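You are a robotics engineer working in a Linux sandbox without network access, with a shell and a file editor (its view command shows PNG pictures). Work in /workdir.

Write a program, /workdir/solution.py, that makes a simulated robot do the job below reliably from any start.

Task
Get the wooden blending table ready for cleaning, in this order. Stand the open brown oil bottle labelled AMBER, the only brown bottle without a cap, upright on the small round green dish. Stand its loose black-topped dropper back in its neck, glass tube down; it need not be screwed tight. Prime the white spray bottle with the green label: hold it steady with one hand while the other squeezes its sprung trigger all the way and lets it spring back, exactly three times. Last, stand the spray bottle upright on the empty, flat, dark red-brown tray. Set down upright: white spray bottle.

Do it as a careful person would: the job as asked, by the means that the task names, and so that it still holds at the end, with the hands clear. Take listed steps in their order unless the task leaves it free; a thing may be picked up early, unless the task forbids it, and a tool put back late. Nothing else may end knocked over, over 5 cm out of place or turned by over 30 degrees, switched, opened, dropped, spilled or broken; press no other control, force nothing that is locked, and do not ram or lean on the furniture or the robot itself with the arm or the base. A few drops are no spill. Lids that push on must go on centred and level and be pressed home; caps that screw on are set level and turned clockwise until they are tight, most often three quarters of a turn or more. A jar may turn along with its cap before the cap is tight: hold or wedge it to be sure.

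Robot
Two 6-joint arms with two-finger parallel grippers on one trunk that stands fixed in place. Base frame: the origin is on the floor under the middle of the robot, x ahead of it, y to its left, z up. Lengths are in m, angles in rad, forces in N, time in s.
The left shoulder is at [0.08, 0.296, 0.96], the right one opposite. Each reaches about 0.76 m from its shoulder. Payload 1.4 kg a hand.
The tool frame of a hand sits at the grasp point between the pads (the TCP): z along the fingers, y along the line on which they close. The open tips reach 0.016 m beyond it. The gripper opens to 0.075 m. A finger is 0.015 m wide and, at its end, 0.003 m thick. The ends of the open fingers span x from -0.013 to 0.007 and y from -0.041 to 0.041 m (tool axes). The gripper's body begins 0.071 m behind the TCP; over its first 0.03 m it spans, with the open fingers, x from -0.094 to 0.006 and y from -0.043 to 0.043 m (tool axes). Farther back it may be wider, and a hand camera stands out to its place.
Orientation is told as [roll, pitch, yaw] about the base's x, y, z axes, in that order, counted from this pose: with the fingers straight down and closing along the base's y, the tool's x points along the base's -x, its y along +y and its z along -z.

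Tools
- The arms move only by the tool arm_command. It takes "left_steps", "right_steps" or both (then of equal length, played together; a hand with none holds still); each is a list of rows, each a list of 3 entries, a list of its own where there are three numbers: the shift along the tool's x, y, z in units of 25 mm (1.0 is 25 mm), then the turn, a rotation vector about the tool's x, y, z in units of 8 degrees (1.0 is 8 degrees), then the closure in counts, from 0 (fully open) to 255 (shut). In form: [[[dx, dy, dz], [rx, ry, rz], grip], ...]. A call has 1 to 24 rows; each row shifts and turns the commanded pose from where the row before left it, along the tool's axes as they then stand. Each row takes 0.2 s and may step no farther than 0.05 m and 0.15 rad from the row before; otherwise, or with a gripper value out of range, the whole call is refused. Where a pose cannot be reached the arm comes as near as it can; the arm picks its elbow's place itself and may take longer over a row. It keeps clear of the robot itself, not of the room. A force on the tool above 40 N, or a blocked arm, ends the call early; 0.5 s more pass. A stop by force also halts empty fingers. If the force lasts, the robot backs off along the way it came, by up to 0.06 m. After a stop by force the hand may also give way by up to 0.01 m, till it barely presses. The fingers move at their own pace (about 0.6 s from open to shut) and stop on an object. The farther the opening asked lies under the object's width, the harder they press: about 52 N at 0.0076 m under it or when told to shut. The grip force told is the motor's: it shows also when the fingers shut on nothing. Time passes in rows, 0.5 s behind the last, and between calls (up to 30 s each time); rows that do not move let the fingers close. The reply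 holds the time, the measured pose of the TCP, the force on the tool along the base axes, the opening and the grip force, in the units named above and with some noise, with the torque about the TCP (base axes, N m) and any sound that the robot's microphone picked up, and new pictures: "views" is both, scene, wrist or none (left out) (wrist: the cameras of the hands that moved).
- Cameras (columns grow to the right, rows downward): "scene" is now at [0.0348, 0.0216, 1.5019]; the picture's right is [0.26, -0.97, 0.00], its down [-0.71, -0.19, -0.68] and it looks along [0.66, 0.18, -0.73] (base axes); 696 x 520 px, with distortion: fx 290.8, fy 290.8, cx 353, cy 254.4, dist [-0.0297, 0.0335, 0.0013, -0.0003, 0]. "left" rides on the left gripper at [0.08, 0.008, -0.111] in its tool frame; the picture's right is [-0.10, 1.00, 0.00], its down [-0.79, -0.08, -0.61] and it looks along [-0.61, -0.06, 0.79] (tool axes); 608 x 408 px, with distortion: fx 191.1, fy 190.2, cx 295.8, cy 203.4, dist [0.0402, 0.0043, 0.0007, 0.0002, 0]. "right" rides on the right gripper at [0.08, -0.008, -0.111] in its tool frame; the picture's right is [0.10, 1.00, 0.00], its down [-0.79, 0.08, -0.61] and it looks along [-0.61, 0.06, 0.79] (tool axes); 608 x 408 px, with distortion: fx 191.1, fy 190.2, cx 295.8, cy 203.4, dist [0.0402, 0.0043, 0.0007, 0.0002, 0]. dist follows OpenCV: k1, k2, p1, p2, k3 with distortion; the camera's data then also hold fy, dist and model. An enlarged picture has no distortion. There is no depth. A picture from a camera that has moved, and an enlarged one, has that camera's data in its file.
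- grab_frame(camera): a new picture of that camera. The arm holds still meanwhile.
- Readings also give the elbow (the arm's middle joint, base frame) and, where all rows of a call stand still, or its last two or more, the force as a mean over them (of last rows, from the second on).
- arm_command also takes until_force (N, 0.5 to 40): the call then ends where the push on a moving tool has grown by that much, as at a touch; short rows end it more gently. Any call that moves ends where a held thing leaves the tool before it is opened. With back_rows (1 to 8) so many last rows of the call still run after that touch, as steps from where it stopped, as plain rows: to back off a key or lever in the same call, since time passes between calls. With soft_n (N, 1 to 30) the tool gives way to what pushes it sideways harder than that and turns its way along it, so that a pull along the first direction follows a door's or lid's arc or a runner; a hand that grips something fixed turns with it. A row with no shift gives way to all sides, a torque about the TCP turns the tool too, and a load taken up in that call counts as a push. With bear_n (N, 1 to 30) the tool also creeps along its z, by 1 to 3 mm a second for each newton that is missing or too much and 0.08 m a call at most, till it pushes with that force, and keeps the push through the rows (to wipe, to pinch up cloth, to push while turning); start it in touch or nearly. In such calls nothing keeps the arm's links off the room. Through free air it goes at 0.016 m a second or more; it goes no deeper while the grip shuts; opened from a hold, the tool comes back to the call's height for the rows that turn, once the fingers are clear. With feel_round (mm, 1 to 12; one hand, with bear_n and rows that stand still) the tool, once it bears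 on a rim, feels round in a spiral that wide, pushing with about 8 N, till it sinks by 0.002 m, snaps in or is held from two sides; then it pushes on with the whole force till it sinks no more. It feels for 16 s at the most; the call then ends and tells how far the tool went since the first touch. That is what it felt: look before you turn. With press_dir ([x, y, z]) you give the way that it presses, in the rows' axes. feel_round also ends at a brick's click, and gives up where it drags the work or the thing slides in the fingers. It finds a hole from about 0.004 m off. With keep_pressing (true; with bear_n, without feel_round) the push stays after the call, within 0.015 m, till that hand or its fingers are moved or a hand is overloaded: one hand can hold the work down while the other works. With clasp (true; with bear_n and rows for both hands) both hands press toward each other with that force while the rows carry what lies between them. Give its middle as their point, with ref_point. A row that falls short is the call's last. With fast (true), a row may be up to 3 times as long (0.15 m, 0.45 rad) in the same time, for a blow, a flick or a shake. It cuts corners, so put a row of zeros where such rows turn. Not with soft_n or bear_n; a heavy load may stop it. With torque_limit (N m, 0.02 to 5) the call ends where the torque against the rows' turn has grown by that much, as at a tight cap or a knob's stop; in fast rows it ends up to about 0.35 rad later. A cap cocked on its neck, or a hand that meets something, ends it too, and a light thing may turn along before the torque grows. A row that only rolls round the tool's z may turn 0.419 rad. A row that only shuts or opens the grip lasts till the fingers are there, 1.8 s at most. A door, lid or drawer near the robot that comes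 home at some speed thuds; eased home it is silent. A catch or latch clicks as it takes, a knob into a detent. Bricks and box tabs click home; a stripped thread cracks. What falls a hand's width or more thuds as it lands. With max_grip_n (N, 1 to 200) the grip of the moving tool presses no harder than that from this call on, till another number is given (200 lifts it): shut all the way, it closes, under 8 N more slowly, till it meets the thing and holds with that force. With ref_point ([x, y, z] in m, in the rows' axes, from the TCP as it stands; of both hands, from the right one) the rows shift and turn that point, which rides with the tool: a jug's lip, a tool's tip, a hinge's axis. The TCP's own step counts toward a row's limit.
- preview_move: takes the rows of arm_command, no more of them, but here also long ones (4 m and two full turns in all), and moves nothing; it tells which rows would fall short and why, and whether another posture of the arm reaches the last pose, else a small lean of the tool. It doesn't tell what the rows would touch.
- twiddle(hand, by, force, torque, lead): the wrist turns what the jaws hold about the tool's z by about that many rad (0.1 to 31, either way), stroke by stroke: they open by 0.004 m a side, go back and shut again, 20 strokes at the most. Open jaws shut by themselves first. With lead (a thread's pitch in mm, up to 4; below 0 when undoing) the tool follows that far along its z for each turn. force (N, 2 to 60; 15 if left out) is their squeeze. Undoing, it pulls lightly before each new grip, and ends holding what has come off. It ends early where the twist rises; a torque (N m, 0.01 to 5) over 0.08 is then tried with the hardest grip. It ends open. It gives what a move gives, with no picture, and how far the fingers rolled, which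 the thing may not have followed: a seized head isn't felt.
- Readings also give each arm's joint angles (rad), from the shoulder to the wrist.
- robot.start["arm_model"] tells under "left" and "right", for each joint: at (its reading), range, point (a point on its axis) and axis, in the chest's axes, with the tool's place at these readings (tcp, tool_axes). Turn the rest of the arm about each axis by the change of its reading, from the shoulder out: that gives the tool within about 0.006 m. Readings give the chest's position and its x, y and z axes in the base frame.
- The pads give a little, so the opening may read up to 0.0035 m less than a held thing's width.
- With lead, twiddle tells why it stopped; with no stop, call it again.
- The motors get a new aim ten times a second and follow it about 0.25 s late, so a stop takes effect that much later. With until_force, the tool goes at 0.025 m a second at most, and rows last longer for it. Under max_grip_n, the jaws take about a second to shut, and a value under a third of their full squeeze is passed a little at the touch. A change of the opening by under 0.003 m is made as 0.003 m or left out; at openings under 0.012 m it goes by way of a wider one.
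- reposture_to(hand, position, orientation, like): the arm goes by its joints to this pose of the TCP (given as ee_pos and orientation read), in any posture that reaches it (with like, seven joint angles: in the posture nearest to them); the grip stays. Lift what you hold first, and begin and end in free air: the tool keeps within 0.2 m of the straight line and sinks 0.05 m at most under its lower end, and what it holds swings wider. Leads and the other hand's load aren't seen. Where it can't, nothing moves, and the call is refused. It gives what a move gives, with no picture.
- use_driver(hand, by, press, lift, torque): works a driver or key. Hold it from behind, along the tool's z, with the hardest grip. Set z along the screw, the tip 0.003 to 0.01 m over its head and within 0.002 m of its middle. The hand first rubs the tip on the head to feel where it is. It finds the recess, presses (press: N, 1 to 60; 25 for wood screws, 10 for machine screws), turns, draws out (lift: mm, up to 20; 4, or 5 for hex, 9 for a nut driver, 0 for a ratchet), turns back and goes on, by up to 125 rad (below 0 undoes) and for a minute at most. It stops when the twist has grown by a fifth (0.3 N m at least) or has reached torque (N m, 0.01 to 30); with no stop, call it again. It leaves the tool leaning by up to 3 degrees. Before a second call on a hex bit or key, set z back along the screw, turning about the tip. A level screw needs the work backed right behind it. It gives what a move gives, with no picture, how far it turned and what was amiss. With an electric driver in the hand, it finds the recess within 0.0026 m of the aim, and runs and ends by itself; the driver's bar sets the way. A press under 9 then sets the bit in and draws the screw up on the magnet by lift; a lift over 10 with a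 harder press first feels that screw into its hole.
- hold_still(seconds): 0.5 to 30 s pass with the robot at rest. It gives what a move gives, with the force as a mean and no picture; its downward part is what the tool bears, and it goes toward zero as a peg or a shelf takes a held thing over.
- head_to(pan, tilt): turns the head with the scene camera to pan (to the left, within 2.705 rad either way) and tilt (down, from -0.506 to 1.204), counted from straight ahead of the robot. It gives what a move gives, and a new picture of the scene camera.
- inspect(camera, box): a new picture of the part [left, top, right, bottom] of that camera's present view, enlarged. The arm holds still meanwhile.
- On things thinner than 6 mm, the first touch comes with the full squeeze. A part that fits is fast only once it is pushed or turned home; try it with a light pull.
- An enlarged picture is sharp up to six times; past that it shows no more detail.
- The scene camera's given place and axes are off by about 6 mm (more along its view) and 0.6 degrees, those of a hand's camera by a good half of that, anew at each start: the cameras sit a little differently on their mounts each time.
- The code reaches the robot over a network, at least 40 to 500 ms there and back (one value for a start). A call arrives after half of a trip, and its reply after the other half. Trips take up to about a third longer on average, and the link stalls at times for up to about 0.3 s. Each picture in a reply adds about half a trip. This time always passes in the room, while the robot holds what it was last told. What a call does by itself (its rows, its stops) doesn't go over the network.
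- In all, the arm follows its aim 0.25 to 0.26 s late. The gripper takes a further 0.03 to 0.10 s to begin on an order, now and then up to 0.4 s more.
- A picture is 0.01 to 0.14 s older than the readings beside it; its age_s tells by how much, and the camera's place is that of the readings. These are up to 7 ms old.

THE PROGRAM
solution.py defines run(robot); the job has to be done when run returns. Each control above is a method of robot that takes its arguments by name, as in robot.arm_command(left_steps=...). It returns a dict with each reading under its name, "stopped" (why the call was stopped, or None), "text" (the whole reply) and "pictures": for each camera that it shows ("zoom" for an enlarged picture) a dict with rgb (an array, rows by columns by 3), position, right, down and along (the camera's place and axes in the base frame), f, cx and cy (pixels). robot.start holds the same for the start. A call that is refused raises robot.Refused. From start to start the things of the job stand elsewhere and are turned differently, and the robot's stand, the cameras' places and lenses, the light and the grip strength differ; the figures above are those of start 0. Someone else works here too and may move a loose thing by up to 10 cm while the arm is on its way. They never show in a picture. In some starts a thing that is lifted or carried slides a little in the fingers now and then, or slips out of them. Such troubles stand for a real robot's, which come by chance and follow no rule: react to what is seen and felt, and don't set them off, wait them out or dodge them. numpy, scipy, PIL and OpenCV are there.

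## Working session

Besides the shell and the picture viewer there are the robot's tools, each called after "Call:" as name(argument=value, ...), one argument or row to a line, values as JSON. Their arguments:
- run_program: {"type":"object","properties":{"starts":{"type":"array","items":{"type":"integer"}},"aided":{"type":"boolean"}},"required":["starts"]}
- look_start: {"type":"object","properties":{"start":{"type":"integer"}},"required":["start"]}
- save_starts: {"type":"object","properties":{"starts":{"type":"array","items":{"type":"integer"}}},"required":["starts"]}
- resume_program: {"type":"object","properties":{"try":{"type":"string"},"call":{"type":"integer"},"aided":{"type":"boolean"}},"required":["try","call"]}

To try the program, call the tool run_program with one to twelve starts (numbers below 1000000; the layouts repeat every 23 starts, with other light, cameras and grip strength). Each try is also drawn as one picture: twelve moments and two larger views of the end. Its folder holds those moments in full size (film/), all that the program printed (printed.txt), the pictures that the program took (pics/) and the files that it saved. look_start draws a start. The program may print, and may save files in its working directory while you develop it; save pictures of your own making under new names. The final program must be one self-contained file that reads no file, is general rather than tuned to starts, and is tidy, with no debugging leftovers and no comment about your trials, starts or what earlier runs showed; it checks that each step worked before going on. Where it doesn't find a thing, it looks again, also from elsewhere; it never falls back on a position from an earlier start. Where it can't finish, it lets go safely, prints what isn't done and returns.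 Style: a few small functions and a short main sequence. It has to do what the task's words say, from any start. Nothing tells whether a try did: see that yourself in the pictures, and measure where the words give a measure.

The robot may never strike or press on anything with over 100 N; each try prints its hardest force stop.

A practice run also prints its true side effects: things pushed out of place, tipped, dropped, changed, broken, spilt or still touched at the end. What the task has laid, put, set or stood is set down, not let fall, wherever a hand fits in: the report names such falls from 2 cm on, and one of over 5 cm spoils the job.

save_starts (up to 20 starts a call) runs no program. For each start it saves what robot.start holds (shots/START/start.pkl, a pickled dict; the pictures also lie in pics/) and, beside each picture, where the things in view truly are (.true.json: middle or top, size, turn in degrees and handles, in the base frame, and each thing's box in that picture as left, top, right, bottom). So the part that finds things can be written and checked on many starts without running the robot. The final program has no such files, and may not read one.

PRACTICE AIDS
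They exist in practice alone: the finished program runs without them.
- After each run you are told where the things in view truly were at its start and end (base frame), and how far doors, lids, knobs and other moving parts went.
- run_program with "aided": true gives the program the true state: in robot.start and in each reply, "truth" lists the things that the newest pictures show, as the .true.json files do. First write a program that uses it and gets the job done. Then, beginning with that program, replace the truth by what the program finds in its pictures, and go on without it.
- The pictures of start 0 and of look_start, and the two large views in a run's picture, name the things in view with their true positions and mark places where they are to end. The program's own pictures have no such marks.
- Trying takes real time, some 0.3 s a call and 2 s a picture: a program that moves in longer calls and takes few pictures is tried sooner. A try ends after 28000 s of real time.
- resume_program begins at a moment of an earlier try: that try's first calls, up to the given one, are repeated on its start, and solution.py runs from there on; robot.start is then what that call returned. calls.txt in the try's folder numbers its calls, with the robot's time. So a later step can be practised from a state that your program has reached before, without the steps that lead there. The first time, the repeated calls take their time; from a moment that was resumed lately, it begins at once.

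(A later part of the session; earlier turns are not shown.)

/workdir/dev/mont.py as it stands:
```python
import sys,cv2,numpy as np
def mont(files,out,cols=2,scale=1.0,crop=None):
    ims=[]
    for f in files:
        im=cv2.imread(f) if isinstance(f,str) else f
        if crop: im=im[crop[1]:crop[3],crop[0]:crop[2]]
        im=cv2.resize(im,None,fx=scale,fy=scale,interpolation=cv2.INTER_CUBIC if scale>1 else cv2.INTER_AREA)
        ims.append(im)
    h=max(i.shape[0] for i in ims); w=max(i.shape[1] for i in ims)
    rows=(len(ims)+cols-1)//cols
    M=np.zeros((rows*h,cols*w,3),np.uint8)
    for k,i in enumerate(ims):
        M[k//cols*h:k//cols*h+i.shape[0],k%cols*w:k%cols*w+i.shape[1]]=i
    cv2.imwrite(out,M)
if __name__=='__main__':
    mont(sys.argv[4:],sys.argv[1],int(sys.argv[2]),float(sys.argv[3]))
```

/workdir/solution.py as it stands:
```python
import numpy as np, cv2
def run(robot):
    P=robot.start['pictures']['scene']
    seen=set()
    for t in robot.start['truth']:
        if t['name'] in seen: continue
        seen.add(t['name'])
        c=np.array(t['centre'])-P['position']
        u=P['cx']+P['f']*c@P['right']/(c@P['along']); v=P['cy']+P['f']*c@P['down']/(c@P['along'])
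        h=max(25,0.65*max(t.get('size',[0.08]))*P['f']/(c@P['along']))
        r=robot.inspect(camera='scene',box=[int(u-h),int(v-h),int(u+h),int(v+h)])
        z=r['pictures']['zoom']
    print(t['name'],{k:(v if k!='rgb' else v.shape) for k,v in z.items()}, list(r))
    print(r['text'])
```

Call:
run_program(
  starts=[11],
  aided=true,
)

```text
start 11: the program ran to its end; ended at 1 s after 6 calls; force stops 0; side effects: none; picture: runs/004_start11/film.png
truly, at the start (base frame, m): dropper bottle middle [0.644, 0.179, 0.977], turned -80.0 degrees; card dish middle [0.455, 0.234, 0.935], turned -131.0 degrees; dropper cap middle [0.57, 0.3, 0.985], turned -90.0 degrees; trigger bottle of glass cleaner middle [0.562, 0.023, 1.065], turned 103.0 degrees; spray bottle trigger middle [0.57, -0.013, 1.155], turned to -0.0 degrees (shut 0.0, open 20.0); card tray middle [0.473, -0.235, 0.936], turned 3.0 degrees; dropper bottle middle [0.712, 0.257, 0.977], turned -43.0 degrees; dropper bottle middle [0.718, 0.306, 0.977], turned -133.0 degrees; dropper bottle middle [0.718, 0.359, 0.977], turned 72.0 degrees; dropper bottle middle [0.677, 0.501, 0.977], turned -126.0 degrees; dropper cap middle [0.712, 0.257, 1.004], turned -43.0 degrees; dropper cap middle [0.718, 0.306, 1.004], turned -133.0 degrees; dropper cap middle [0.718, 0.359, 1.004], turned 72.0 degrees; dropper cap middle [0.677, 0.501, 1.004], turned -126.0 degrees
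truly, at the end (base frame, m): dropper bottle middle [0.644, 0.179, 0.977], turned -80.0 degrees; card dish middle [0.455, 0.234, 0.935], turned -131.0 degrees; dropper cap middle [0.57, 0.3, 0.985], turned -90.0 degrees; trigger bottle of glass cleaner middle [0.562, 0.023, 1.065], turned 103.0 degrees; spray bottle trigger middle [0.57, -0.013, 1.155], turned to -0.0 degrees (shut 0.0, open 20.0); card tray middle [0.473, -0.235, 0.936], turned 3.0 degrees; dropper bottle middle [0.712, 0.257, 0.977], turned -43.0 degrees; dropper bottle middle [0.718, 0.306, 0.977], turned -133.0 degrees; dropper bottle middle [0.718, 0.359, 0.977], turned 72.0 degrees; dropper bottle middle [0.677, 0.501, 0.977], turned -126.0 degrees; dropper cap middle [0.712, 0.257, 1.004], turned -43.0 degrees; dropper cap middle [0.718, 0.306, 1.004], turned -133.0 degrees; dropper cap middle [0.718, 0.359, 1.004], turned 72.0 degrees; dropper cap middle [0.677, 0.501, 1.004], turned -126.0 degrees
truly, parts that move: spray bottle trigger turns from 0 (shut) to 20 (open) degrees: -0 at the start, -0 to -0 on the way, -0 at the end
dropper cap {'position': array([0.0407, 0.0139, 1.5092]), 'right': array([ 0.1581, -0.9874,  0.    ]), 'down': array([-0.663 , -0.1061, -0.741 ]), 'along': array([ 0.7317,  0.1171, -0.6715]), 'f': 1755.6, 'cx': -474.8, 'cy': -169.6, 'age_s': 0.1, 'rgb': (517, 696, 3)} ['stopped', 'text', '6.13 times; it has an f, cx and cy of its own', 'truth', 'pictures']
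6.13 times; it has an f, cx and cy of its own
```

```bash
cd /workdir; ls -R runs/004_start11; cat runs/004_start11/calls.txt; python3 dev/mont.py view/a.png 3 0.75 runs/004_start11/pics/*zoom*.png
```

```text
runs/004_start11:
calls.txt
film
film.png
pics
printed.txt
solution.py

runs/004_start11/film:
00_0s.png
01_0s.png
02_0s.png
03_0s.png
04_0s.png
05_0s.png
06_1s.png
07_1s.png
08_1s.png
09_1s.png
10_1s.png
11_1s.png

runs/004_start11/pics:
000_left.json
000_left.png
000_right.json
000_right.png
000_scene.json
000_scene.png
001_zoom.json
001_zoom.png
002_zoom.json
002_zoom.png
003_zoom.json
003_zoom.png
004_zoom.json
004_zoom.png
005_zoom.json
005_zoom.png
006_zoom.json
006_zoom.png
1 0.1 s inspect
2 0.2 s inspect
3 0.4 s inspect
4 0.6 s inspect
5 0.7 s inspect
6 0.9 s inspect
```

View /workdir/view/a.png

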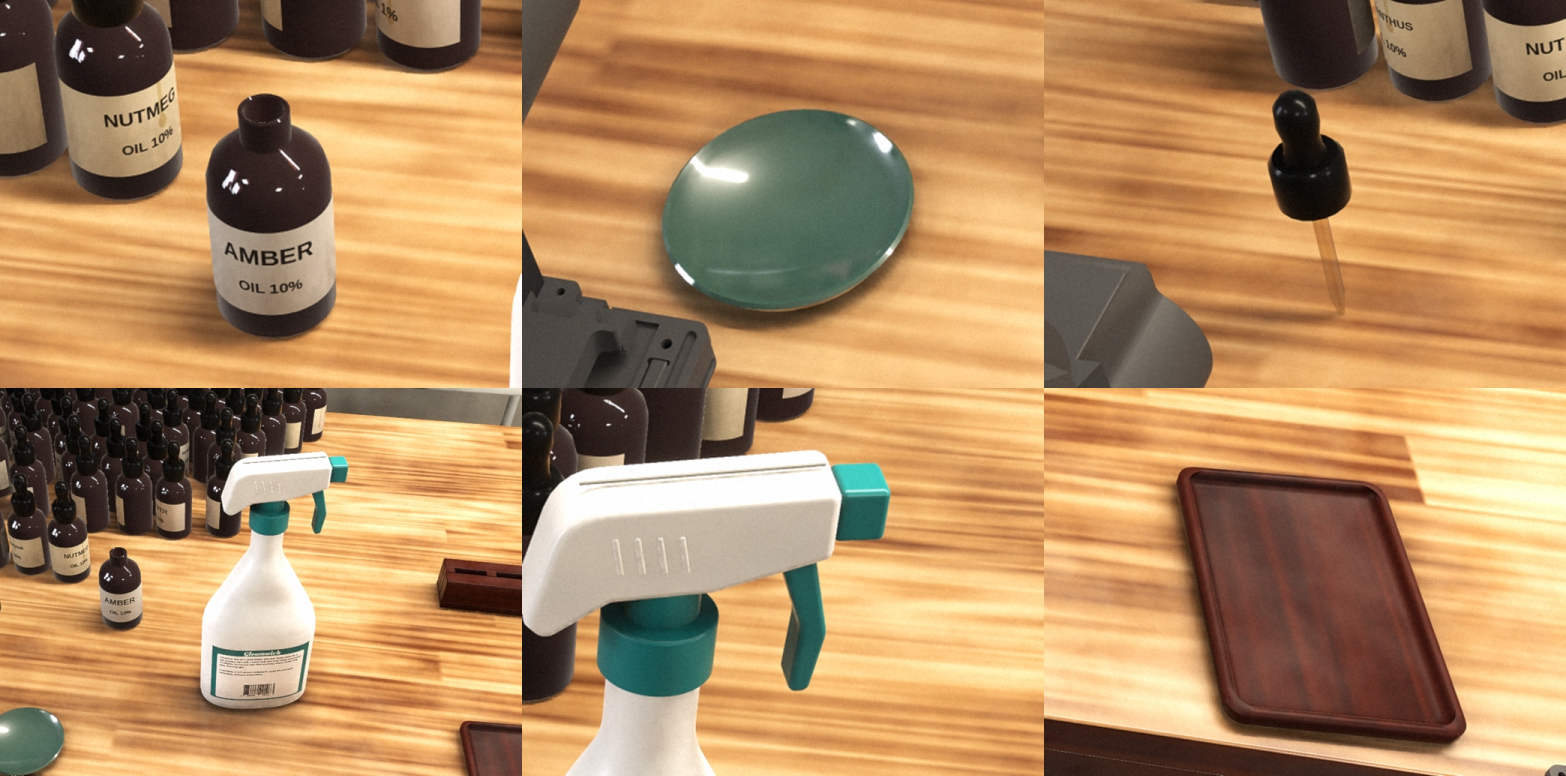

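View /workdir/runs/004_start11/film.png

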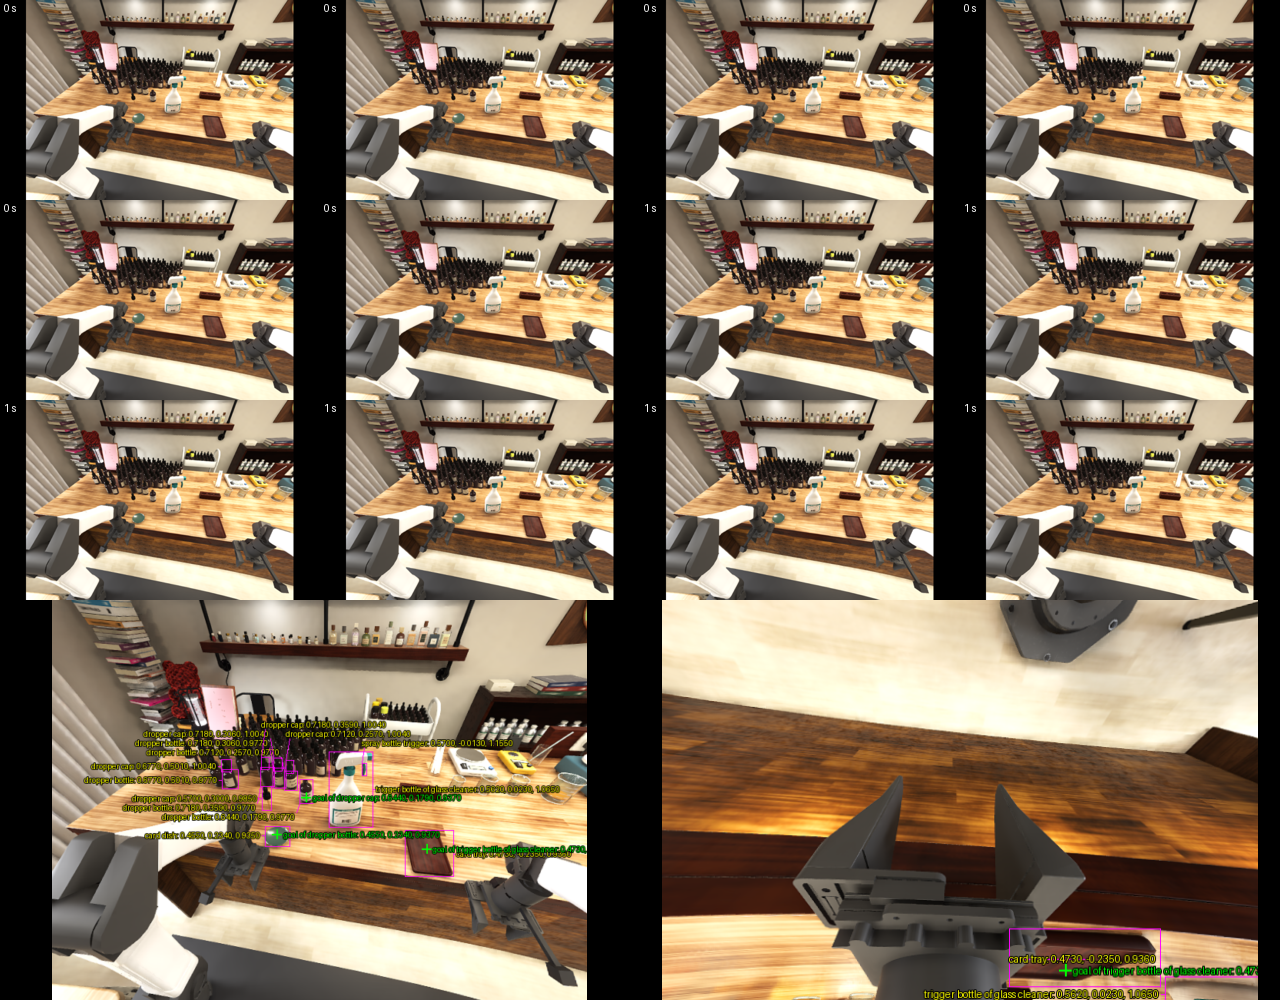

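```bash
cd /workdir
python3 - <<'E'
import pickle,numpy as np
np.set_printoptions(precision=4,suppress=True)
for s in (0,3,13):
  d=pickle.load(open(f'/workdir/shots/{s}/start.pkl','rb'))
  for side in ('left','right'):
    m=d['arm_model'][side]
    from scipy.spatial.transform import Rotation as Ro
    P=np.array(m['point']);A=np.array(m['axis']);at=np.array(m['at'])
    def fk(q):
        R=np.eye(3);t=np.zeros(3);pts=[];ax=[]
        for p,a,dq in zip(P,A,q-at):
            pts.append(R@p+t);ax.append(R@a)
            if not a.any(): continue
            r=Ro.from_rotvec(a/np.linalg.norm(a)*dq).as_matrix()
            t=t+R@(p-r@p);R=R@r
        return np.array(pts),np.array(ax),R@m['tcp']+t,R@np.array(m['tool_axes']).T
    p,a,t,R=fk(np.array([0,0,0,np.pi/2,0,np.pi/2,0]))
    if s==0: print(side);print(np.c_[p,a]);print(t);print(R)
    else: print(s,side,t,R[:,2],at)
E
```

```text
left
[[ 0.06    0.3    -0.0409  0.      0.     -1.    ]
 [ 0.08    0.3     0.      0.      1.      0.    ]
 [ 0.08    0.3     0.      0.      0.      0.    ]
 [ 0.08    0.3     0.264   0.      1.      0.    ]
 [ 0.325   0.3     0.324   0.      1.      0.    ]
 [ 0.399   0.3     0.3636 -0.0001  0.      1.    ]
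 [ 0.4343  0.3     0.3241 -1.      0.     -0.0001]]
[0.5653 0.3    0.28  ]
[[ 0.0001  0.      1.    ]
 [-0.0001  1.     -0.    ]
 [-1.     -0.0001  0.0001]]
right
[[ 0.06   -0.3    -0.0409  0.      0.      1.    ]
 [ 0.08   -0.3    -0.     -0.0001  1.      0.    ]
 [ 0.08   -0.3    -0.      0.      0.      0.    ]
 [ 0.08   -0.3     0.264  -0.0001  1.      0.    ]
 [ 0.3251 -0.3     0.324  -0.0001  1.      0.    ]
 [ 0.399  -0.3     0.3635 -0.     -0.     -1.    ]
 [ 0.4344 -0.3     0.324   1.      0.0001 -0.0001]]
[ 0.5653 -0.3     0.28  ]
[[ 0.     -0.0001  1.    ]
 [-0.0001  1.      0.0001]
 [-1.     -0.0001 -0.0001]]
3 left [0.5654 0.3    0.2799] [1.     0.0001 0.0001] [-0.0047  0.0841  0.      1.5263  1.5293  1.5703 -0.0042]
3 right [ 0.5652 -0.3     0.28  ] [ 1.     -0.0001  0.    ] [-0.6318  0.0234  0.      1.5844  1.5273  1.58   -0.6269]
13 left [0.5653 0.3    0.2801] [1.     0.0001 0.0001] [-0.2698  0.0724  0.      1.5376  1.5284  1.5773 -0.2794]
13 right [ 0.5653 -0.3     0.2801] [ 1.      0.0001 -0.    ] [-0.6316  0.0236  0.      1.5834  1.5273  1.5787 -0.6274]
```

```bash
cd /workdir; cat > dev/base.py <<'E'
import numpy as np, cv2, pickle
from scipy.spatial.transform import Rotation as Rot
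np.set_printoptions(precision=4,suppress=True,linewidth=160)
DOWN=np.diag([-1.,1,-1]); AHEAD=np.array([[0,0,1.],[0,1,0],[-1,0,0]])
def aim(h,p,r=0): return Rot.from_euler('ZYX',[h,p,r],degrees=True).as_matrix()@AHEAD
def read(r,s): return np.array(r[s+'_ee_pos']), Rot.from_euler('xyz',r[s+'_orientation']).as_matrix()@DOWN
def rows(a,b,grip,step=.03,turn=.12,n=None):
    (p,R),(q,S)=a,b
    w=Rot.from_matrix(R.T@S).as_rotvec()
    n=n or int(max(1,np.ceil(np.linalg.norm(q-p)/step),np.ceil(np.linalg.norm(w)/turn)))
    out=[]
    for k in range(n):
        Rk=R@Rot.from_rotvec(w*k/n).as_matrix()
        out.append([(Rk.T@(q-p)/n/.025).tolist(),(np.degrees(w)/n/8).tolist(),grip])
    return out
STILL=lambda g:[[0,0,0],[0,0,0],g]
def err(a,b): return (a[0]-b[0])*1000, np.degrees(Rot.from_matrix(a[1]@b[1].T).as_rotvec())
E
cat > dev/e1.py <<'E'
def run(robot):
    r=robot.start
    cmd={s:read(r,s) for s in ('left','right')}
    def go(s,p,R,g=0,**k):
        T=(np.array(p,float),R)
        r=robot.arm_command(**{s+'_steps':rows(cmd[s],T,g)},**k); cmd[s]=T
        e=err(read(r,s),T)
        print(s,p,'t',r['time_s'],'err',e[0].round(1),e[1].round(1),'F',r[s+'_force'],r['stopped'])
        return r
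    print(robot.preview_move(left_steps=[STILL(0)])['text'])
    for i in range(3): go('left',*cmd['left'])
    go('left',[.27,.3,1.05],aim(0,90)); go('right',[.27,-.38,1.05],aim(0,90))
    r=go('left',[.38,.3,1.12],aim(0,35),views='both')
    print(r['text'])
    for i in range(2): go('left',*cmd['left'])
    for i in range(6): go('left',cmd['left'][0]+[0,0,.002],cmd['left'][1])
    for i in range(6): go('left',cmd['left'][0]-[0,0,.002],cmd['left'][1])
    for i in range(6): go('left',cmd['left'][0]+[0,.002,0],cmd['left'][1])
    for i in range(6): go('left',cmd['left'][0]-[0,.002,0],cmd['left'][1])
    for i in range(4): go('left',cmd['left'][0]+[.002,0,0],cmd['left'][1])
    for i in range(4): go('left',cmd['left'][0]-[.002,0,0],cmd['left'][1])
    print(robot.preview_move(left_steps=[[[0,0,20],[0,0,0],0]])['text'])
    go('right',[.36,-.12,1.15],aim(60,35),views='both')
    r=robot.head_to(pan=0.0,tilt=0.9)
    print(r['text'])
E
cat dev/base.py dev/e1.py > solution.py
```

```text
(no output)
```

Call:
run_program(
  starts=[11],
  aided=true,
)

```text
start 11: the program ran to its end; ended at 41 s after 44 calls; force stops 0; side effects: none; picture: runs/005_start11/film.png
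truly, at the start (base frame, m): dropper bottle middle [0.644, 0.179, 0.977], turned -80.0 degrees; card dish middle [0.455, 0.234, 0.935], turned -131.0 degrees; dropper cap middle [0.57, 0.3, 0.985], turned -90.0 degrees; trigger bottle of glass cleaner middle [0.562, 0.023, 1.065], turned 103.0 degrees; spray bottle trigger middle [0.57, -0.013, 1.155], turned to -0.0 degrees (shut 0.0, open 20.0); card tray middle [0.473, -0.235, 0.936], turned 3.0 degrees; dropper bottle middle [0.712, 0.257, 0.977], turned -43.0 degrees; dropper bottle middle [0.718, 0.306, 0.977], turned -133.0 degrees; dropper bottle middle [0.718, 0.359, 0.977], turned 72.0 degrees; dropper bottle middle [0.677, 0.501, 0.977], turned -126.0 degrees; dropper cap middle [0.712, 0.257, 1.004], turned -43.0 degrees; dropper cap middle [0.718, 0.306, 1.004], turned -133.0 degrees; dropper cap middle [0.718, 0.359, 1.004], turned 72.0 degrees; dropper cap middle [0.677, 0.501, 1.004], turned -126.0 degrees
truly, at the end (base frame, m): dropper bottle middle [0.644, 0.179, 0.977], turned -80.0 degrees; card dish middle [0.455, 0.234, 0.935], turned -131.0 degrees; dropper cap middle [0.57, 0.3, 0.985], turned -90.0 degrees; trigger bottle of glass cleaner middle [0.562, 0.023, 1.065], turned 103.0 degrees; spray bottle trigger middle [0.57, -0.013, 1.155], turned to -0.0 degrees (shut 0.0, open 20.0); card tray middle [0.473, -0.235, 0.936], turned 3.0 degrees; dropper cap middle [0.712, 0.257, 1.004], turned -43.0 degrees; dropper cap middle [0.718, 0.306, 1.004], turned -133.0 degrees; dropper cap middle [0.718, 0.359, 1.004], turned 72.0 degrees; dropper bottle middle [0.712, 0.257, 0.977], turned -43.0 degrees; dropper cap middle [0.677, 0.501, 1.004], turned -126.0 degrees; dropper bottle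 middle [0.718, 0.306, 0.977], turned -133.0 degrees; dropper bottle middle [0.718, 0.359, 0.977], turned 72.0 degrees; dropper bottle middle [0.677, 0.501, 0.977], turned -126.0 degrees; dropper cap middle [0.681, 0.555, 1.004], turned 167.0 degrees; dropper cap middle [0.773, 0.398, 1.004], turned 142.0 degrees
truly, parts that move: spray bottle trigger turns from 0 (shut) to 20 (open) degrees: -0 at the start, -0 to -0 on the way, -0 at the end
4] None
left [0.38  0.312 1.12 ] t 24.9 err [  2.3  -0.9 -16.3] [-0.1  0.5  0.1] F [0.5, -2.5, 0.8] None
left [0.38 0.31 1.12] t 25.7 err [  2.3   0.7 -16.3] [-0.1  0.5 -0. ] F [0.7, 0.2, 1.5] None
left [0.38  0.308 1.12 ] t 26.5 err [  2.4   0.7 -16.1] [ 0.   0.5 -0.2] F [0.5, 0.5, 0.6] None
left [0.38  0.306 1.12 ] t 27.3 err [  2.7   0.8 -15.9] [ 0.1  0.5 -0.2] F [-1.4, 1.1, 0.0] None
left [0.38  0.304 1.12 ] t 28.1 err [  2.8  -0.2 -15.8] [ 0.1  0.5 -0.4] F [1.2, 0.4, 0.7] None
left [0.38  0.302 1.12 ] t 28.9 err [  2.8   0.3 -16.1] [ 0.2  0.5 -0.3] F [0.9, 2.2, 2.0] None
left [0.38 0.3  1.12] t 29.8 err [  2.8   0.7 -16.1] [ 0.2  0.5 -0.3] F [0.9, 0.8, 2.1] None
left [0.382 0.3   1.12 ] t 30.6 err [  1.1   0.6 -15.8] [ 0.2  0.4 -0.4] F [-0.2, 0.4, 0.3] None
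left [0.384 0.3   1.12 ] t 31.4 err [  0.2   0.7 -15.6] [ 0.2  0.3 -0.3] F [-1.6, 1.5, -0.8] None
left [0.386 0.3   1.12 ] t 32.2 err [  0.    0.7 -17.4] [ 0.2  0.5 -0.4] F [-2.6, 1.0, -1.5] None
left [0.388 0.3   1.12 ] t 33.0 err [ -0.5   0.7 -18.2] [ 0.2  0.6 -0.4] F [-1.7, 1.2, -0.9] None
left [0.386 0.3   1.12 ] t 33.8 err [  1.4   0.5 -18.1] [ 0.2  0.6 -0.4] F [-0.2, 0.9, -1.8] None
left [0.384 0.3   1.12 ] t 34.6 err [  3.3   0.8 -18.1] [ 0.2  0.6 -0.3] F [0.7, 0.9, 0.0] None
left [0.382 0.3   1.12 ] t 35.4 err [  4.2   0.8 -16. ] [ 0.2  0.2 -0.3] F [2.9, 0.5, 2.6] None
left [0.38 0.3  1.12] t 36.2 err [  5.3   0.5 -14.1] [ 0.2 -0.2 -0.3] F [3.2, 0.9, 3.2] None
left hand would fall short: row 1 (row 1: the arm is stretched; short by 0.034 m and 0.0 rad; no clear posture reaches the last pose from here; it does with the tool turned by [0.0, -0.524, 0.0] rad about the base axes)
right [0.36, -0.12, 1.15] t 39.3 err [  1.1  -2.6 -13.5] [-0.2 -0.2 -0.5] F [-2.7, -2.6, -0.9] None
time_s: 40.6
left_ee_pos: [0.3852, 0.3005, 1.1057]
left_orientation: [0.005, -0.964, -0.009]
left_force: [2.1, -0.2, 2.3]
left_torque: [0.01, -0.03, 0.0]
left_width: 0.075
left_gripper_force: 0.0
left_joint angles: [-0.003, -0.417, 0.0, 1.916, 0.681, 1.567, -0.007]
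left_elbow: [-0.027, 0.3, 1.201]
right_ee_pos: [0.3609, -0.1221, 1.1364]
right_orientation: [-0.009, -0.958, 1.047]
right_force: [-0.3, -0.6, 2.3]
right_torque: [-0.05, 0.05, -0.02]
right_width: 0.075
right_gripper_force: 0.0
right_joint angles: [0.326, -0.185, 0.0, 1.595, 0.908, 1.009, -0.464]
right_elbow: [0.033, -0.309, 1.219]
chest position: [0.0001, 0.0001, 0.96]
chest axes: [[1.0, 0.0, 0.0], [0.0, 1.0, 0.0], [0.0, 0.0, 1.0]]
head pan, tilt: [0.0, 0.901]
```

```bash
cd /workdir; head -c 5200 runs/005_start11/printed.txt | grep -v '^left_\|^right_\|^chest'; ls runs/005_start11/pics/*.png; python3 dev/mont.py view/a.png 2 1 runs/005_start11/pics/00[1-9]*.png
```

```text
every row is in reach
left [0.3028 0.2986 0.8878] t 0.9 err [ 0.  -0.2  0. ] [0. 0. 0.] F [-0.7, -0.3, 0.2] None
left [0.3028 0.2986 0.8878] t 1.8 err [ 0.  -0.2  0. ] [0. 0. 0.] F [-1.0, 0.1, -0.7] None
left [0.3028 0.2986 0.8878] t 2.6 err [ 0.  -0.2  0. ] [0. 0. 0.] F [0.3, -0.8, 0.6] None
left [0.27, 0.3, 1.05] t 4.4 err [  2.9  -0.8 -19.7] [-0.2  0.9 -0.3] F [-1.0, -0.5, -3.3] None
right [0.27, -0.38, 1.05] t 6.2 err [  2.3  -0.3 -19.3] [-0.1  0.6 -0.2] F [0.4, 0.9, -1.3] None
left [0.38, 0.3, 1.12] t 8.5 err [  3.4  -0.5 -15.8] [-0.1  0.5 -0.2] F [3.7, 0.6, 3.6] None
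time_s: 8.5
left joints allow a turn about the tool's z of: [2.094, -2.094]
head pan, tilt: [0.159, 0.737]
left [0.38 0.3  1.12] t 9.4 err [  3.3  -0.3 -16.3] [-0.1  0.5 -0.1] F [1.1, -0.4, 2.7] None
left [0.38 0.3  1.12] t 10.2 err [  3.3  -0.3 -16.3] [-0.1  0.5 -0.1] F [1.9, -0.6, 2.0] None
left [0.38  0.3   1.122] t 11.0 err [  3.2  -0.5 -18.3] [-0.1  0.5 -0.2] F [0.7, -0.8, -0.4] None
left [0.38  0.3   1.124] t 11.9 err [  3.2  -0.7 -20.2] [-0.1  0.5 -0.2] F [-0.5, -0.1, -2.1] None
left [0.38  0.3   1.126] t 12.7 err [  3.3  -0.1 -18.5] [-0.1  0.1 -0.1] F [-1.5, 0.6, -3.0] None
left [0.38  0.3   1.128] t 13.5 err [  3.4  -0.4 -18.1] [-0.1 -0.1 -0.2] F [-1.1, 1.2, -3.4] None
left [0.38 0.3  1.13] t 14.3 err [  2.7   0.1 -17.3] [-0.  -0.2 -0. ] F [-1.7, -1.6, -2.6] None
left [0.38  0.3   1.132] t 15.2 err [  3.1  -0.1 -17.1] [-0.  -0.2 -0.2] F [-1.5, 0.2, -2.8] None
left [0.38 0.3  1.13] t 16.0 err [  3.2  -0.2 -15.1] [-0.  -0.3 -0.2] F [-1.1, 0.1, -1.1] None
left [0.38  0.3   1.128] t 16.8 err [  3.1   0.1 -13.5] [-0.  -0.2 -0. ] F [1.4, -0.2, 2.5] None
left [0.38  0.3   1.126] t 17.6 err [  2.6  -0.5 -14.3] [-0.1  0.1 -0.2] F [0.8, 0.1, 3.3] None
left [0.38  0.3   1.124] t 18.4 err [  2.4  -0.2 -15. ] [-0.1  0.4 -0.1] F [2.6, 0.2, 2.4] None
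left [0.38  0.3   1.122] t 19.2 err [  2.7  -0.5 -15.1] [-0.1  0.4 -0.2] F [2.2, 1.2, 1.9] None
left [0.38 0.3  1.12] t 20.0 err [  2.6  -0.7 -16. ] [-0.1  0.5 -0.2] F [1.8, 0.0, 2.4] None
left [0.38  0.302 1.12 ] t 20.8 err [  2.5  -1.2 -16.1] [-0.1  0.5  0. ] F [0.4, -1.1, 2.1] None
left [0.38  0.304 1.12 ] t 21.6 err [  2.4  -0.5 -16.2] [-0.1  0.5  0.1] F [0.8, -1.2, 2.0] None
left [0.38  0.306 1.12 ] t 22.4 err [  2.5  -1.  -16.1] [-0.1  0.5  0.1] F [1.4, -1.6, 0.7] None
left [0.38  0.308 1.12 ] t 23.3 err [  2.5  -0.6 -16.3] [-0.1  0.5  0.1] F [1.6, -1.4, 1.5] None
left [0.38 0.31 1.12] t 24.1 err [  2.4  -0.9 -16. ] [-0.1  0.5  0.1] F [0.5, -1.0, 2.4] None
left [0.38  0.312 1.12 ] t 24.9 err [  2.3  -0.9 -16.3] [-0.1  0.5  0.1] F [0.5, -2.5, 0.8] None
left [0.38 0.31 1.12] t 25.7 err [  2.3   0.7 -16.3] [-0.1  0.5 -0. ] F [0.7, 0.2, 1.5] None
left [0.38  0.308 1.12 ] t 26.5 err [  2.4   0.7 -16.1] [ 0.   0.5 -0.2] F [0.5, 0.5, 0.6] None
left [0.38  0.306 1.12 ] t 27.3 err [  2.7   0.8 -15.9] [ 0.1  0.5 -0.2] F [-1.4, 1.1, 0.0] None
left [0.38  0.304 1.12 ] t 28.1 err [  2.8  -0.2 -15.8] [ 0.1  0.5 -0.4] F [1.2, 0.4, 0.7] None
left [0.38  0.302 1.12 ] t 28.9 err [  2.8   0.3 -16.1] [ 0.2  0.5 -0.3] F [0.9, 2.2, 2.0] None
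left [0.38 0.3  1.12] t 29.8 err [  2.8   0.7 -16.1] [ 0.2  0.5 -0.3] F [0.9, 0.8, 2.1] None
left [0.382 0.3   1.12 ] t 30.6 err [  1.1   0.6 -15.8] [ 0.2  0.4 -0.4] F [-0.2, 0.4, 0.3] None
left [0.384 0.3   1.12 ] t 31.4 err [  0.2   0.7 -15.6] [ 0.2  0.3 -0.3] F [-1.6, 1.5, -0.8] None
left [0.386 0.3   1.12 ] t 32.2 err [  0.    0.7 -17.4] [ 0.2  0.5 -0.4] F [-2.6, 1.0, -1.5] None
left [0.388 0.3   1.12 ] t 33.0 err [ -0.5   0.7 -18.2] [ 0.2  0.6 -0.4] F [-1.7, 1.2, -0.9] None
left [0.386 0.3   1.12 ] t 33.8 err [  1.4   0.5 -18.1] [ 0.2  0.6 -0.4] F [-0.2, 0.9, -1.8] None
left [0.384 0.3   1.12 ] t 34.6 err [  3.3   0.8 -18.1] [ 0.2  0.6 -0.3] F [0.7, 0.9, 0.0] None
left [0.382 0.3   1.12 ] t 35.4 err [  4.2   0.8 -16. ] [ 0.2  0.2 -0.3] F [2.9, 0.5, 2.6] None
left [0.38 0.3  1.12] t 36.2 err [  5.3   0.5 -14.1] [ 0.2 -0.2 -0.3] F [3.2, 0.9, 3.2] None
left hand would fall short: row 1 (row 1: the arm is stretched; short by 0.034 m and 0.0 rad; no clear posture reaches the last pose from here; it does with the tool turned by [0.0, -0.524, 0.0] rad about the base axes)
right [0.36, -0.12, 1.15] t 39.3 err [  1.1  -2.6 -13.5] [-0.2 -0.2 -0.5] F [-2.7, -2.6, -0.9] None
time_s: 40.6
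runs/005_start11/pics/000_left.png
runs/005_start11/pics/000_right.png
runs/005_start11/pics/000_scene.png
runs/005_start11/pics/008_left.png
runs/005_start11/pics/008_scene.png
runs/005_start11/pics/049_right.png
runs/005_start11/pics/049_scene.png
runs/005_start11/pics/050_scene.png
```

View /workdir/view/a.png

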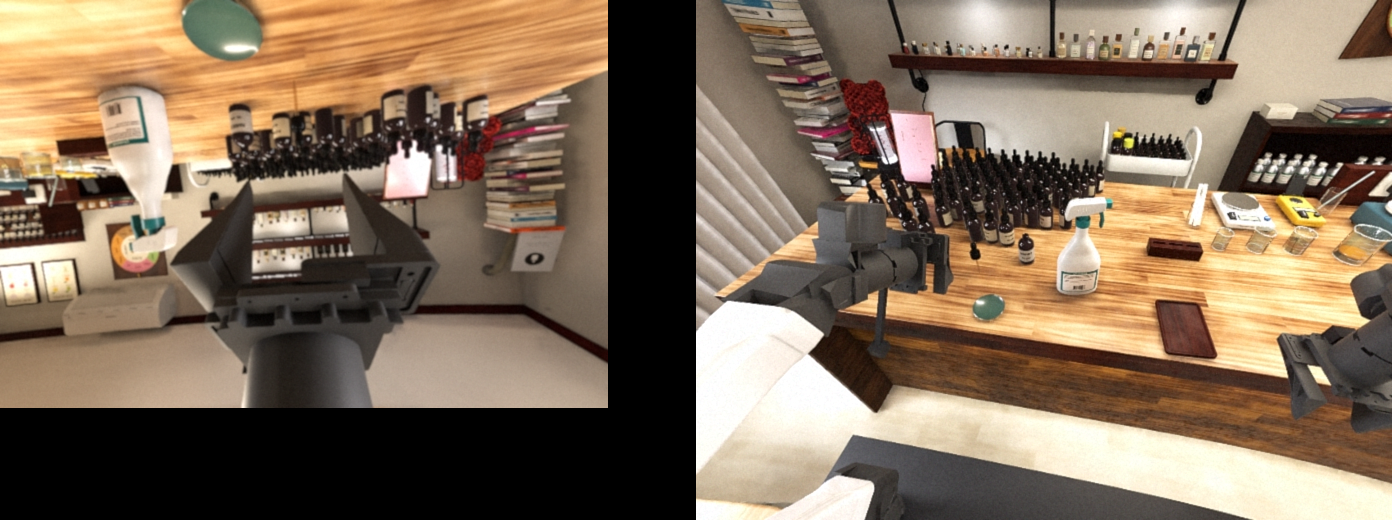

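```bash
cd /workdir
cat >> dev/base.py <<'E'
def proj(P,X):
    c=(np.atleast_2d(X)-P['position'])@np.array([P['right'],P['down'],P['along']]).T
    x,y=c[:,0]/c[:,2],c[:,1]/c[:,2]
    k1,k2,p1,p2,k3=P.get('dist',np.zeros(5)); r2=x*x+y*y; g=1+k1*r2+k2*r2*r2+k3*r2**3
    x,y=x*g+2*p1*x*y+p2*(r2+2*x*x), y*g+p1*(r2+2*y*y)+2*p2*x*y
    return np.c_[P['cx']+P['f']*x,P['cy']+P.get('fy',P['f'])*y]
class Rig:
    def __init__(s,robot):
        s.robot=robot; s.r=robot.start; s.cmd={h:read(s.r,h) for h in ('left','right')}; s.log=[]
    def go(s,h,p,R,g=0,fix=0,**k):
        T=(np.array(p,float),R); off=s.cmd[h][0]-read(s.r,h)[0] if fix else 0
        C=(T[0]+off,R); rs=rows(s.cmd[h],C,g)
        for i in range(0,len(rs),24): s.r=s.robot.arm_command(**{h+'_steps':rs[i:i+24]},**k)
        s.cmd[h]=C
        e=err(read(s.r,h),T)
        if fix>1 and np.linalg.norm(e[0])>2: return s.go(h,p,R,g,fix-1,**k)
        print(h,np.round(p,3),'t',s.r['time_s'],'err',e[0].round(1),e[1].round(1),'F',s.r[h+'_force'],s.r['stopped'])
        return s.r
    def snap(s,name,cam,X=None,half=None):
        P=s.robot.grab_frame(camera=cam)['pictures'][cam]
        if X is not None:
            u,v=proj(P,X)[0]; d=np.linalg.norm(X-P['position']); h=half*P['f']/d
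            H,W=P['rgb'].shape[:2]
            Z=s.robot.inspect(camera=cam,box=[int(max(0,u-h*W/H)),int(max(0,v-h)),int(min(W,u+h*W/H)),int(min(H,v+h))])['pictures']['zoom']
        else: Z=None
        s.log.append(dict(name=name,cam=cam,full=P,zoom=Z,r={k:v for k,v in s.r.items() if k!='pictures'}))
        pickle.dump(s.log,open('log.pkl','wb'))
E
cat > dev/e2.py <<'E'
def run(robot):
    g=Rig(robot); T={}
    for t in robot.start['truth']: T.setdefault(t['name'][:11],np.array(t['centre']))
    amber,dish,drop,spray=T['dropper bot'],T['card dish'],T['dropper cap'],T['trigger bot']
    g.go('left',[.27,.3,1.07],aim(0,90)); g.go('right',[.27,-.38,1.07],aim(0,90))
    g.go('left',[.40,.3,1.05],aim(0,37),fix=2)
    g.snap('spray_s','scene',spray,.16)
    g.go('left',drop+[-.05,0,.02],aim(0,37),fix=3)
    g.snap('drop','left',drop,.07); g.snap('drop_s','scene',drop+[-.05,0,.03],.1)
    g.go('left',[.45,.25,1.05],aim(-18,37),fix=1)
    g.go('left',amber+[-.06,.02,.03],aim(-18,37),fix=3)
    g.snap('amber','left',amber,.065); g.snap('amber_s','scene',amber+[-.05,0,.03],.1)
    g.go('left',[.42,.25,1.1],aim(-18,37),fix=1)
    # right hand looks at the spray bottle from its side
    g.go('right',[.33,-.1,1.1],aim(13,37),fix=1)
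    n=np.array([np.cos(np.radians(13)),np.sin(np.radians(13)),0])
    g.go('right',spray-.12*n+[0,0,.02],aim(13,37),fix=3)
    g.snap('spray','right',spray,.15)
    g.go('right',spray-.07*n+[0,0,.09],aim(13,37),fix=3)
    g.snap('head','right',spray+[0,0,.085],.07)
    g.go('right',[.36,-.1,1.15],aim(13,37),fix=1)
    # right hand looks at the left one from its side
    g.go('left',[.42,.25,1.2],aim(0,0),fix=2)
    g.go('right',[.33,.02,1.2],aim(90,37),fix=2)
    g.snap('hand','right',np.array([.33,.25,1.2]),.15); g.snap('hand_s','scene',np.array([.33,.25,1.2]),.15)
E
cat dev/base.py dev/e2.py > solution.py
```

```text
(no output)
```

Call:
run_program(
  starts=[11],
  aided=true,
)

```text
start 11: the program ran to its end; ended at 37 s after 42 calls; force stops 0; side effects: none; picture: runs/006_start11/film.png
truly, at the start (base frame, m): dropper bottle middle [0.644, 0.179, 0.977], turned -80.0 degrees; card dish middle [0.455, 0.234, 0.935], turned -131.0 degrees; dropper cap middle [0.57, 0.3, 0.985], turned -90.0 degrees; trigger bottle of glass cleaner middle [0.562, 0.023, 1.065], turned 103.0 degrees; spray bottle trigger middle [0.57, -0.013, 1.155], turned to -0.0 degrees (shut 0.0, open 20.0); card tray middle [0.473, -0.235, 0.936], turned 3.0 degrees; dropper bottle middle [0.712, 0.257, 0.977], turned -43.0 degrees; dropper bottle middle [0.718, 0.306, 0.977], turned -133.0 degrees; dropper bottle middle [0.718, 0.359, 0.977], turned 72.0 degrees; dropper bottle middle [0.677, 0.501, 0.977], turned -126.0 degrees; dropper cap middle [0.712, 0.257, 1.004], turned -43.0 degrees; dropper cap middle [0.718, 0.306, 1.004], turned -133.0 degrees; dropper cap middle [0.718, 0.359, 1.004], turned 72.0 degrees; dropper cap middle [0.677, 0.501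, 1.004], turned -126.0 degrees
truly, at the end (base frame, m): dropper bottle middle [0.644, 0.179, 0.977], turned -80.0 degrees; card dish middle [0.455, 0.234, 0.935], turned -131.0 degrees; dropper cap middle [0.57, 0.3, 0.985], turned -90.0 degrees; trigger bottle of glass cleaner middle [0.562, 0.023, 1.065], turned 103.0 degrees; spray bottle trigger middle [0.57, -0.013, 1.155], turned to -0.0 degrees (shut 0.0, open 20.0); card tray middle [0.473, -0.235, 0.936], turned 3.0 degrees; dropper cap middle [0.712, 0.257, 1.004], turned -43.0 degrees; dropper cap middle [0.718, 0.306, 1.004], turned -133.0 degrees; dropper cap middle [0.718, 0.359, 1.004], turned 72.0 degrees; dropper bottle middle [0.712, 0.257, 0.977], turned -43.0 degrees; dropper bottle middle [0.718, 0.306, 0.977], turned -133.0 degrees; dropper bottle middle [0.718, 0.359, 0.977], turned 72.0 degrees; dropper cap middle [0.677, 0.501, 1.004], turned -126.0 degrees; dropper cap middle [0.773, 0.398, 1.004], turned 142.0 degrees; dropper bottle middle [0.677, 0.501, 0.977], turned -126.0 degrees
truly, parts that move: spray bottle trigger turns from 0 (shut) to 20 (open) degrees: -0 at the start, -0 to -0 on the way, -0 at the end
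left [0.27 0.3  1.07] t 1.8 err [  5.6  -0.7 -39.7] [-0.2  0.6 -0.3] F [-1.4, 0.5, -4.0] None
right [ 0.27 -0.38  1.07] t 3.6 err [  5.3   1.7 -38.5] [-0.2  0.7  0. ] F [-1.6, 1.0, -2.4] None
left [0.4  0.3  1.05] t 6.6 err [-0.4  0.1 -1.3] [ 0.   0.7 -0.1] F [2.5, -1.5, 3.0] None
left [0.52  0.3   1.005] t 10.2 err [ 2.3 -0.2  2.2] [ 0.   0.2 -0.2] F [1.1, 0.3, 2.0] None
left [0.45 0.25 1.05] t 12.2 err [ 3.3  2.9 -0.1] [-0.1 -0.6  0.8] F [3.8, -0.4, 2.5] None
left [0.584 0.199 1.007] t 15.4 err [ 2.3 -1.   0.5] [-0.1 -0.3 -0.1] F [3.2, -1.8, 2.2] None
left [0.42 0.25 1.1 ] t 18.1 err [2.9 1.2 0. ] [-0.2 -0.8  0.3] F [1.9, -1.0, 2.4] None
right [ 0.33 -0.1   1.1 ] t 20.7 err [-3.6 -1.4  2.7] [-0.1  0.3  0.5] F [-0.3, -1.7, -0.2] None
right [ 0.445 -0.004  1.085] t 24.1 err [1.7 1.  1.2] [ 0.2 -0.4 -0.2] F [0.8, 1.5, 1.9] None
right [0.494 0.007 1.155] t 27.3 err [-2.5 -0.8  1.4] [ 0.6 -1.  -0. ] F [-5.0, -1.9, -2.0] None
right [ 0.36 -0.1   1.15] t 29.5 err [ 4.7  0.3 -4.6] [-0.1 -0.2  0.3] F [3.5, 3.2, 4.5] None
left [0.42 0.25 1.2 ] t 32.1 err [-2.1  0.  -1.7] [ 0.   0.4 -0.1] F [-1.5, 1.0, -2.4] None
right [0.33 0.02 1.2 ] t 36.1 err [ 0.7  0.4 -1.1] [-0.1 -0.5 -0.2] F [0.2, 0.1, -0.4] None
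```

```bash
cd /workdir; ls runs/006_start11; cat > dev/v1.py <<'E'
import sys; sys.path.insert(0,'dev')
from base import *; from mont import mont
L=pickle.load(open(sys.argv[1],'rb')); ims=[]
for e in L:
    if e['name'] in sys.argv[4:]:
        Z=e['zoom'] or e['full']; im=Z['rgb'][...,::-1].copy()
        if e['cam']!='scene': im=im[::-1,::-1].copy()
        ims.append(im); print(e['name'],im.shape,Z['f'])
mont(ims,'view/a.png',int(sys.argv[2]),float(sys.argv[3]))
E
python3 dev/v1.py runs/006_start11/log.pkl 2 1 drop amber spray head hand hand_s
```

```text
calls.txt
film
film.png
log.pkl
pics
printed.txt
solution.py
drop (410, 608, 3) 545.4
amber (410, 608, 3) 628.0
spray (410, 608, 3) 353.0
head (410, 608, 3) 611.4
hand (410, 608, 3) 502.9
hand_s (517, 696, 3) 832.7
```

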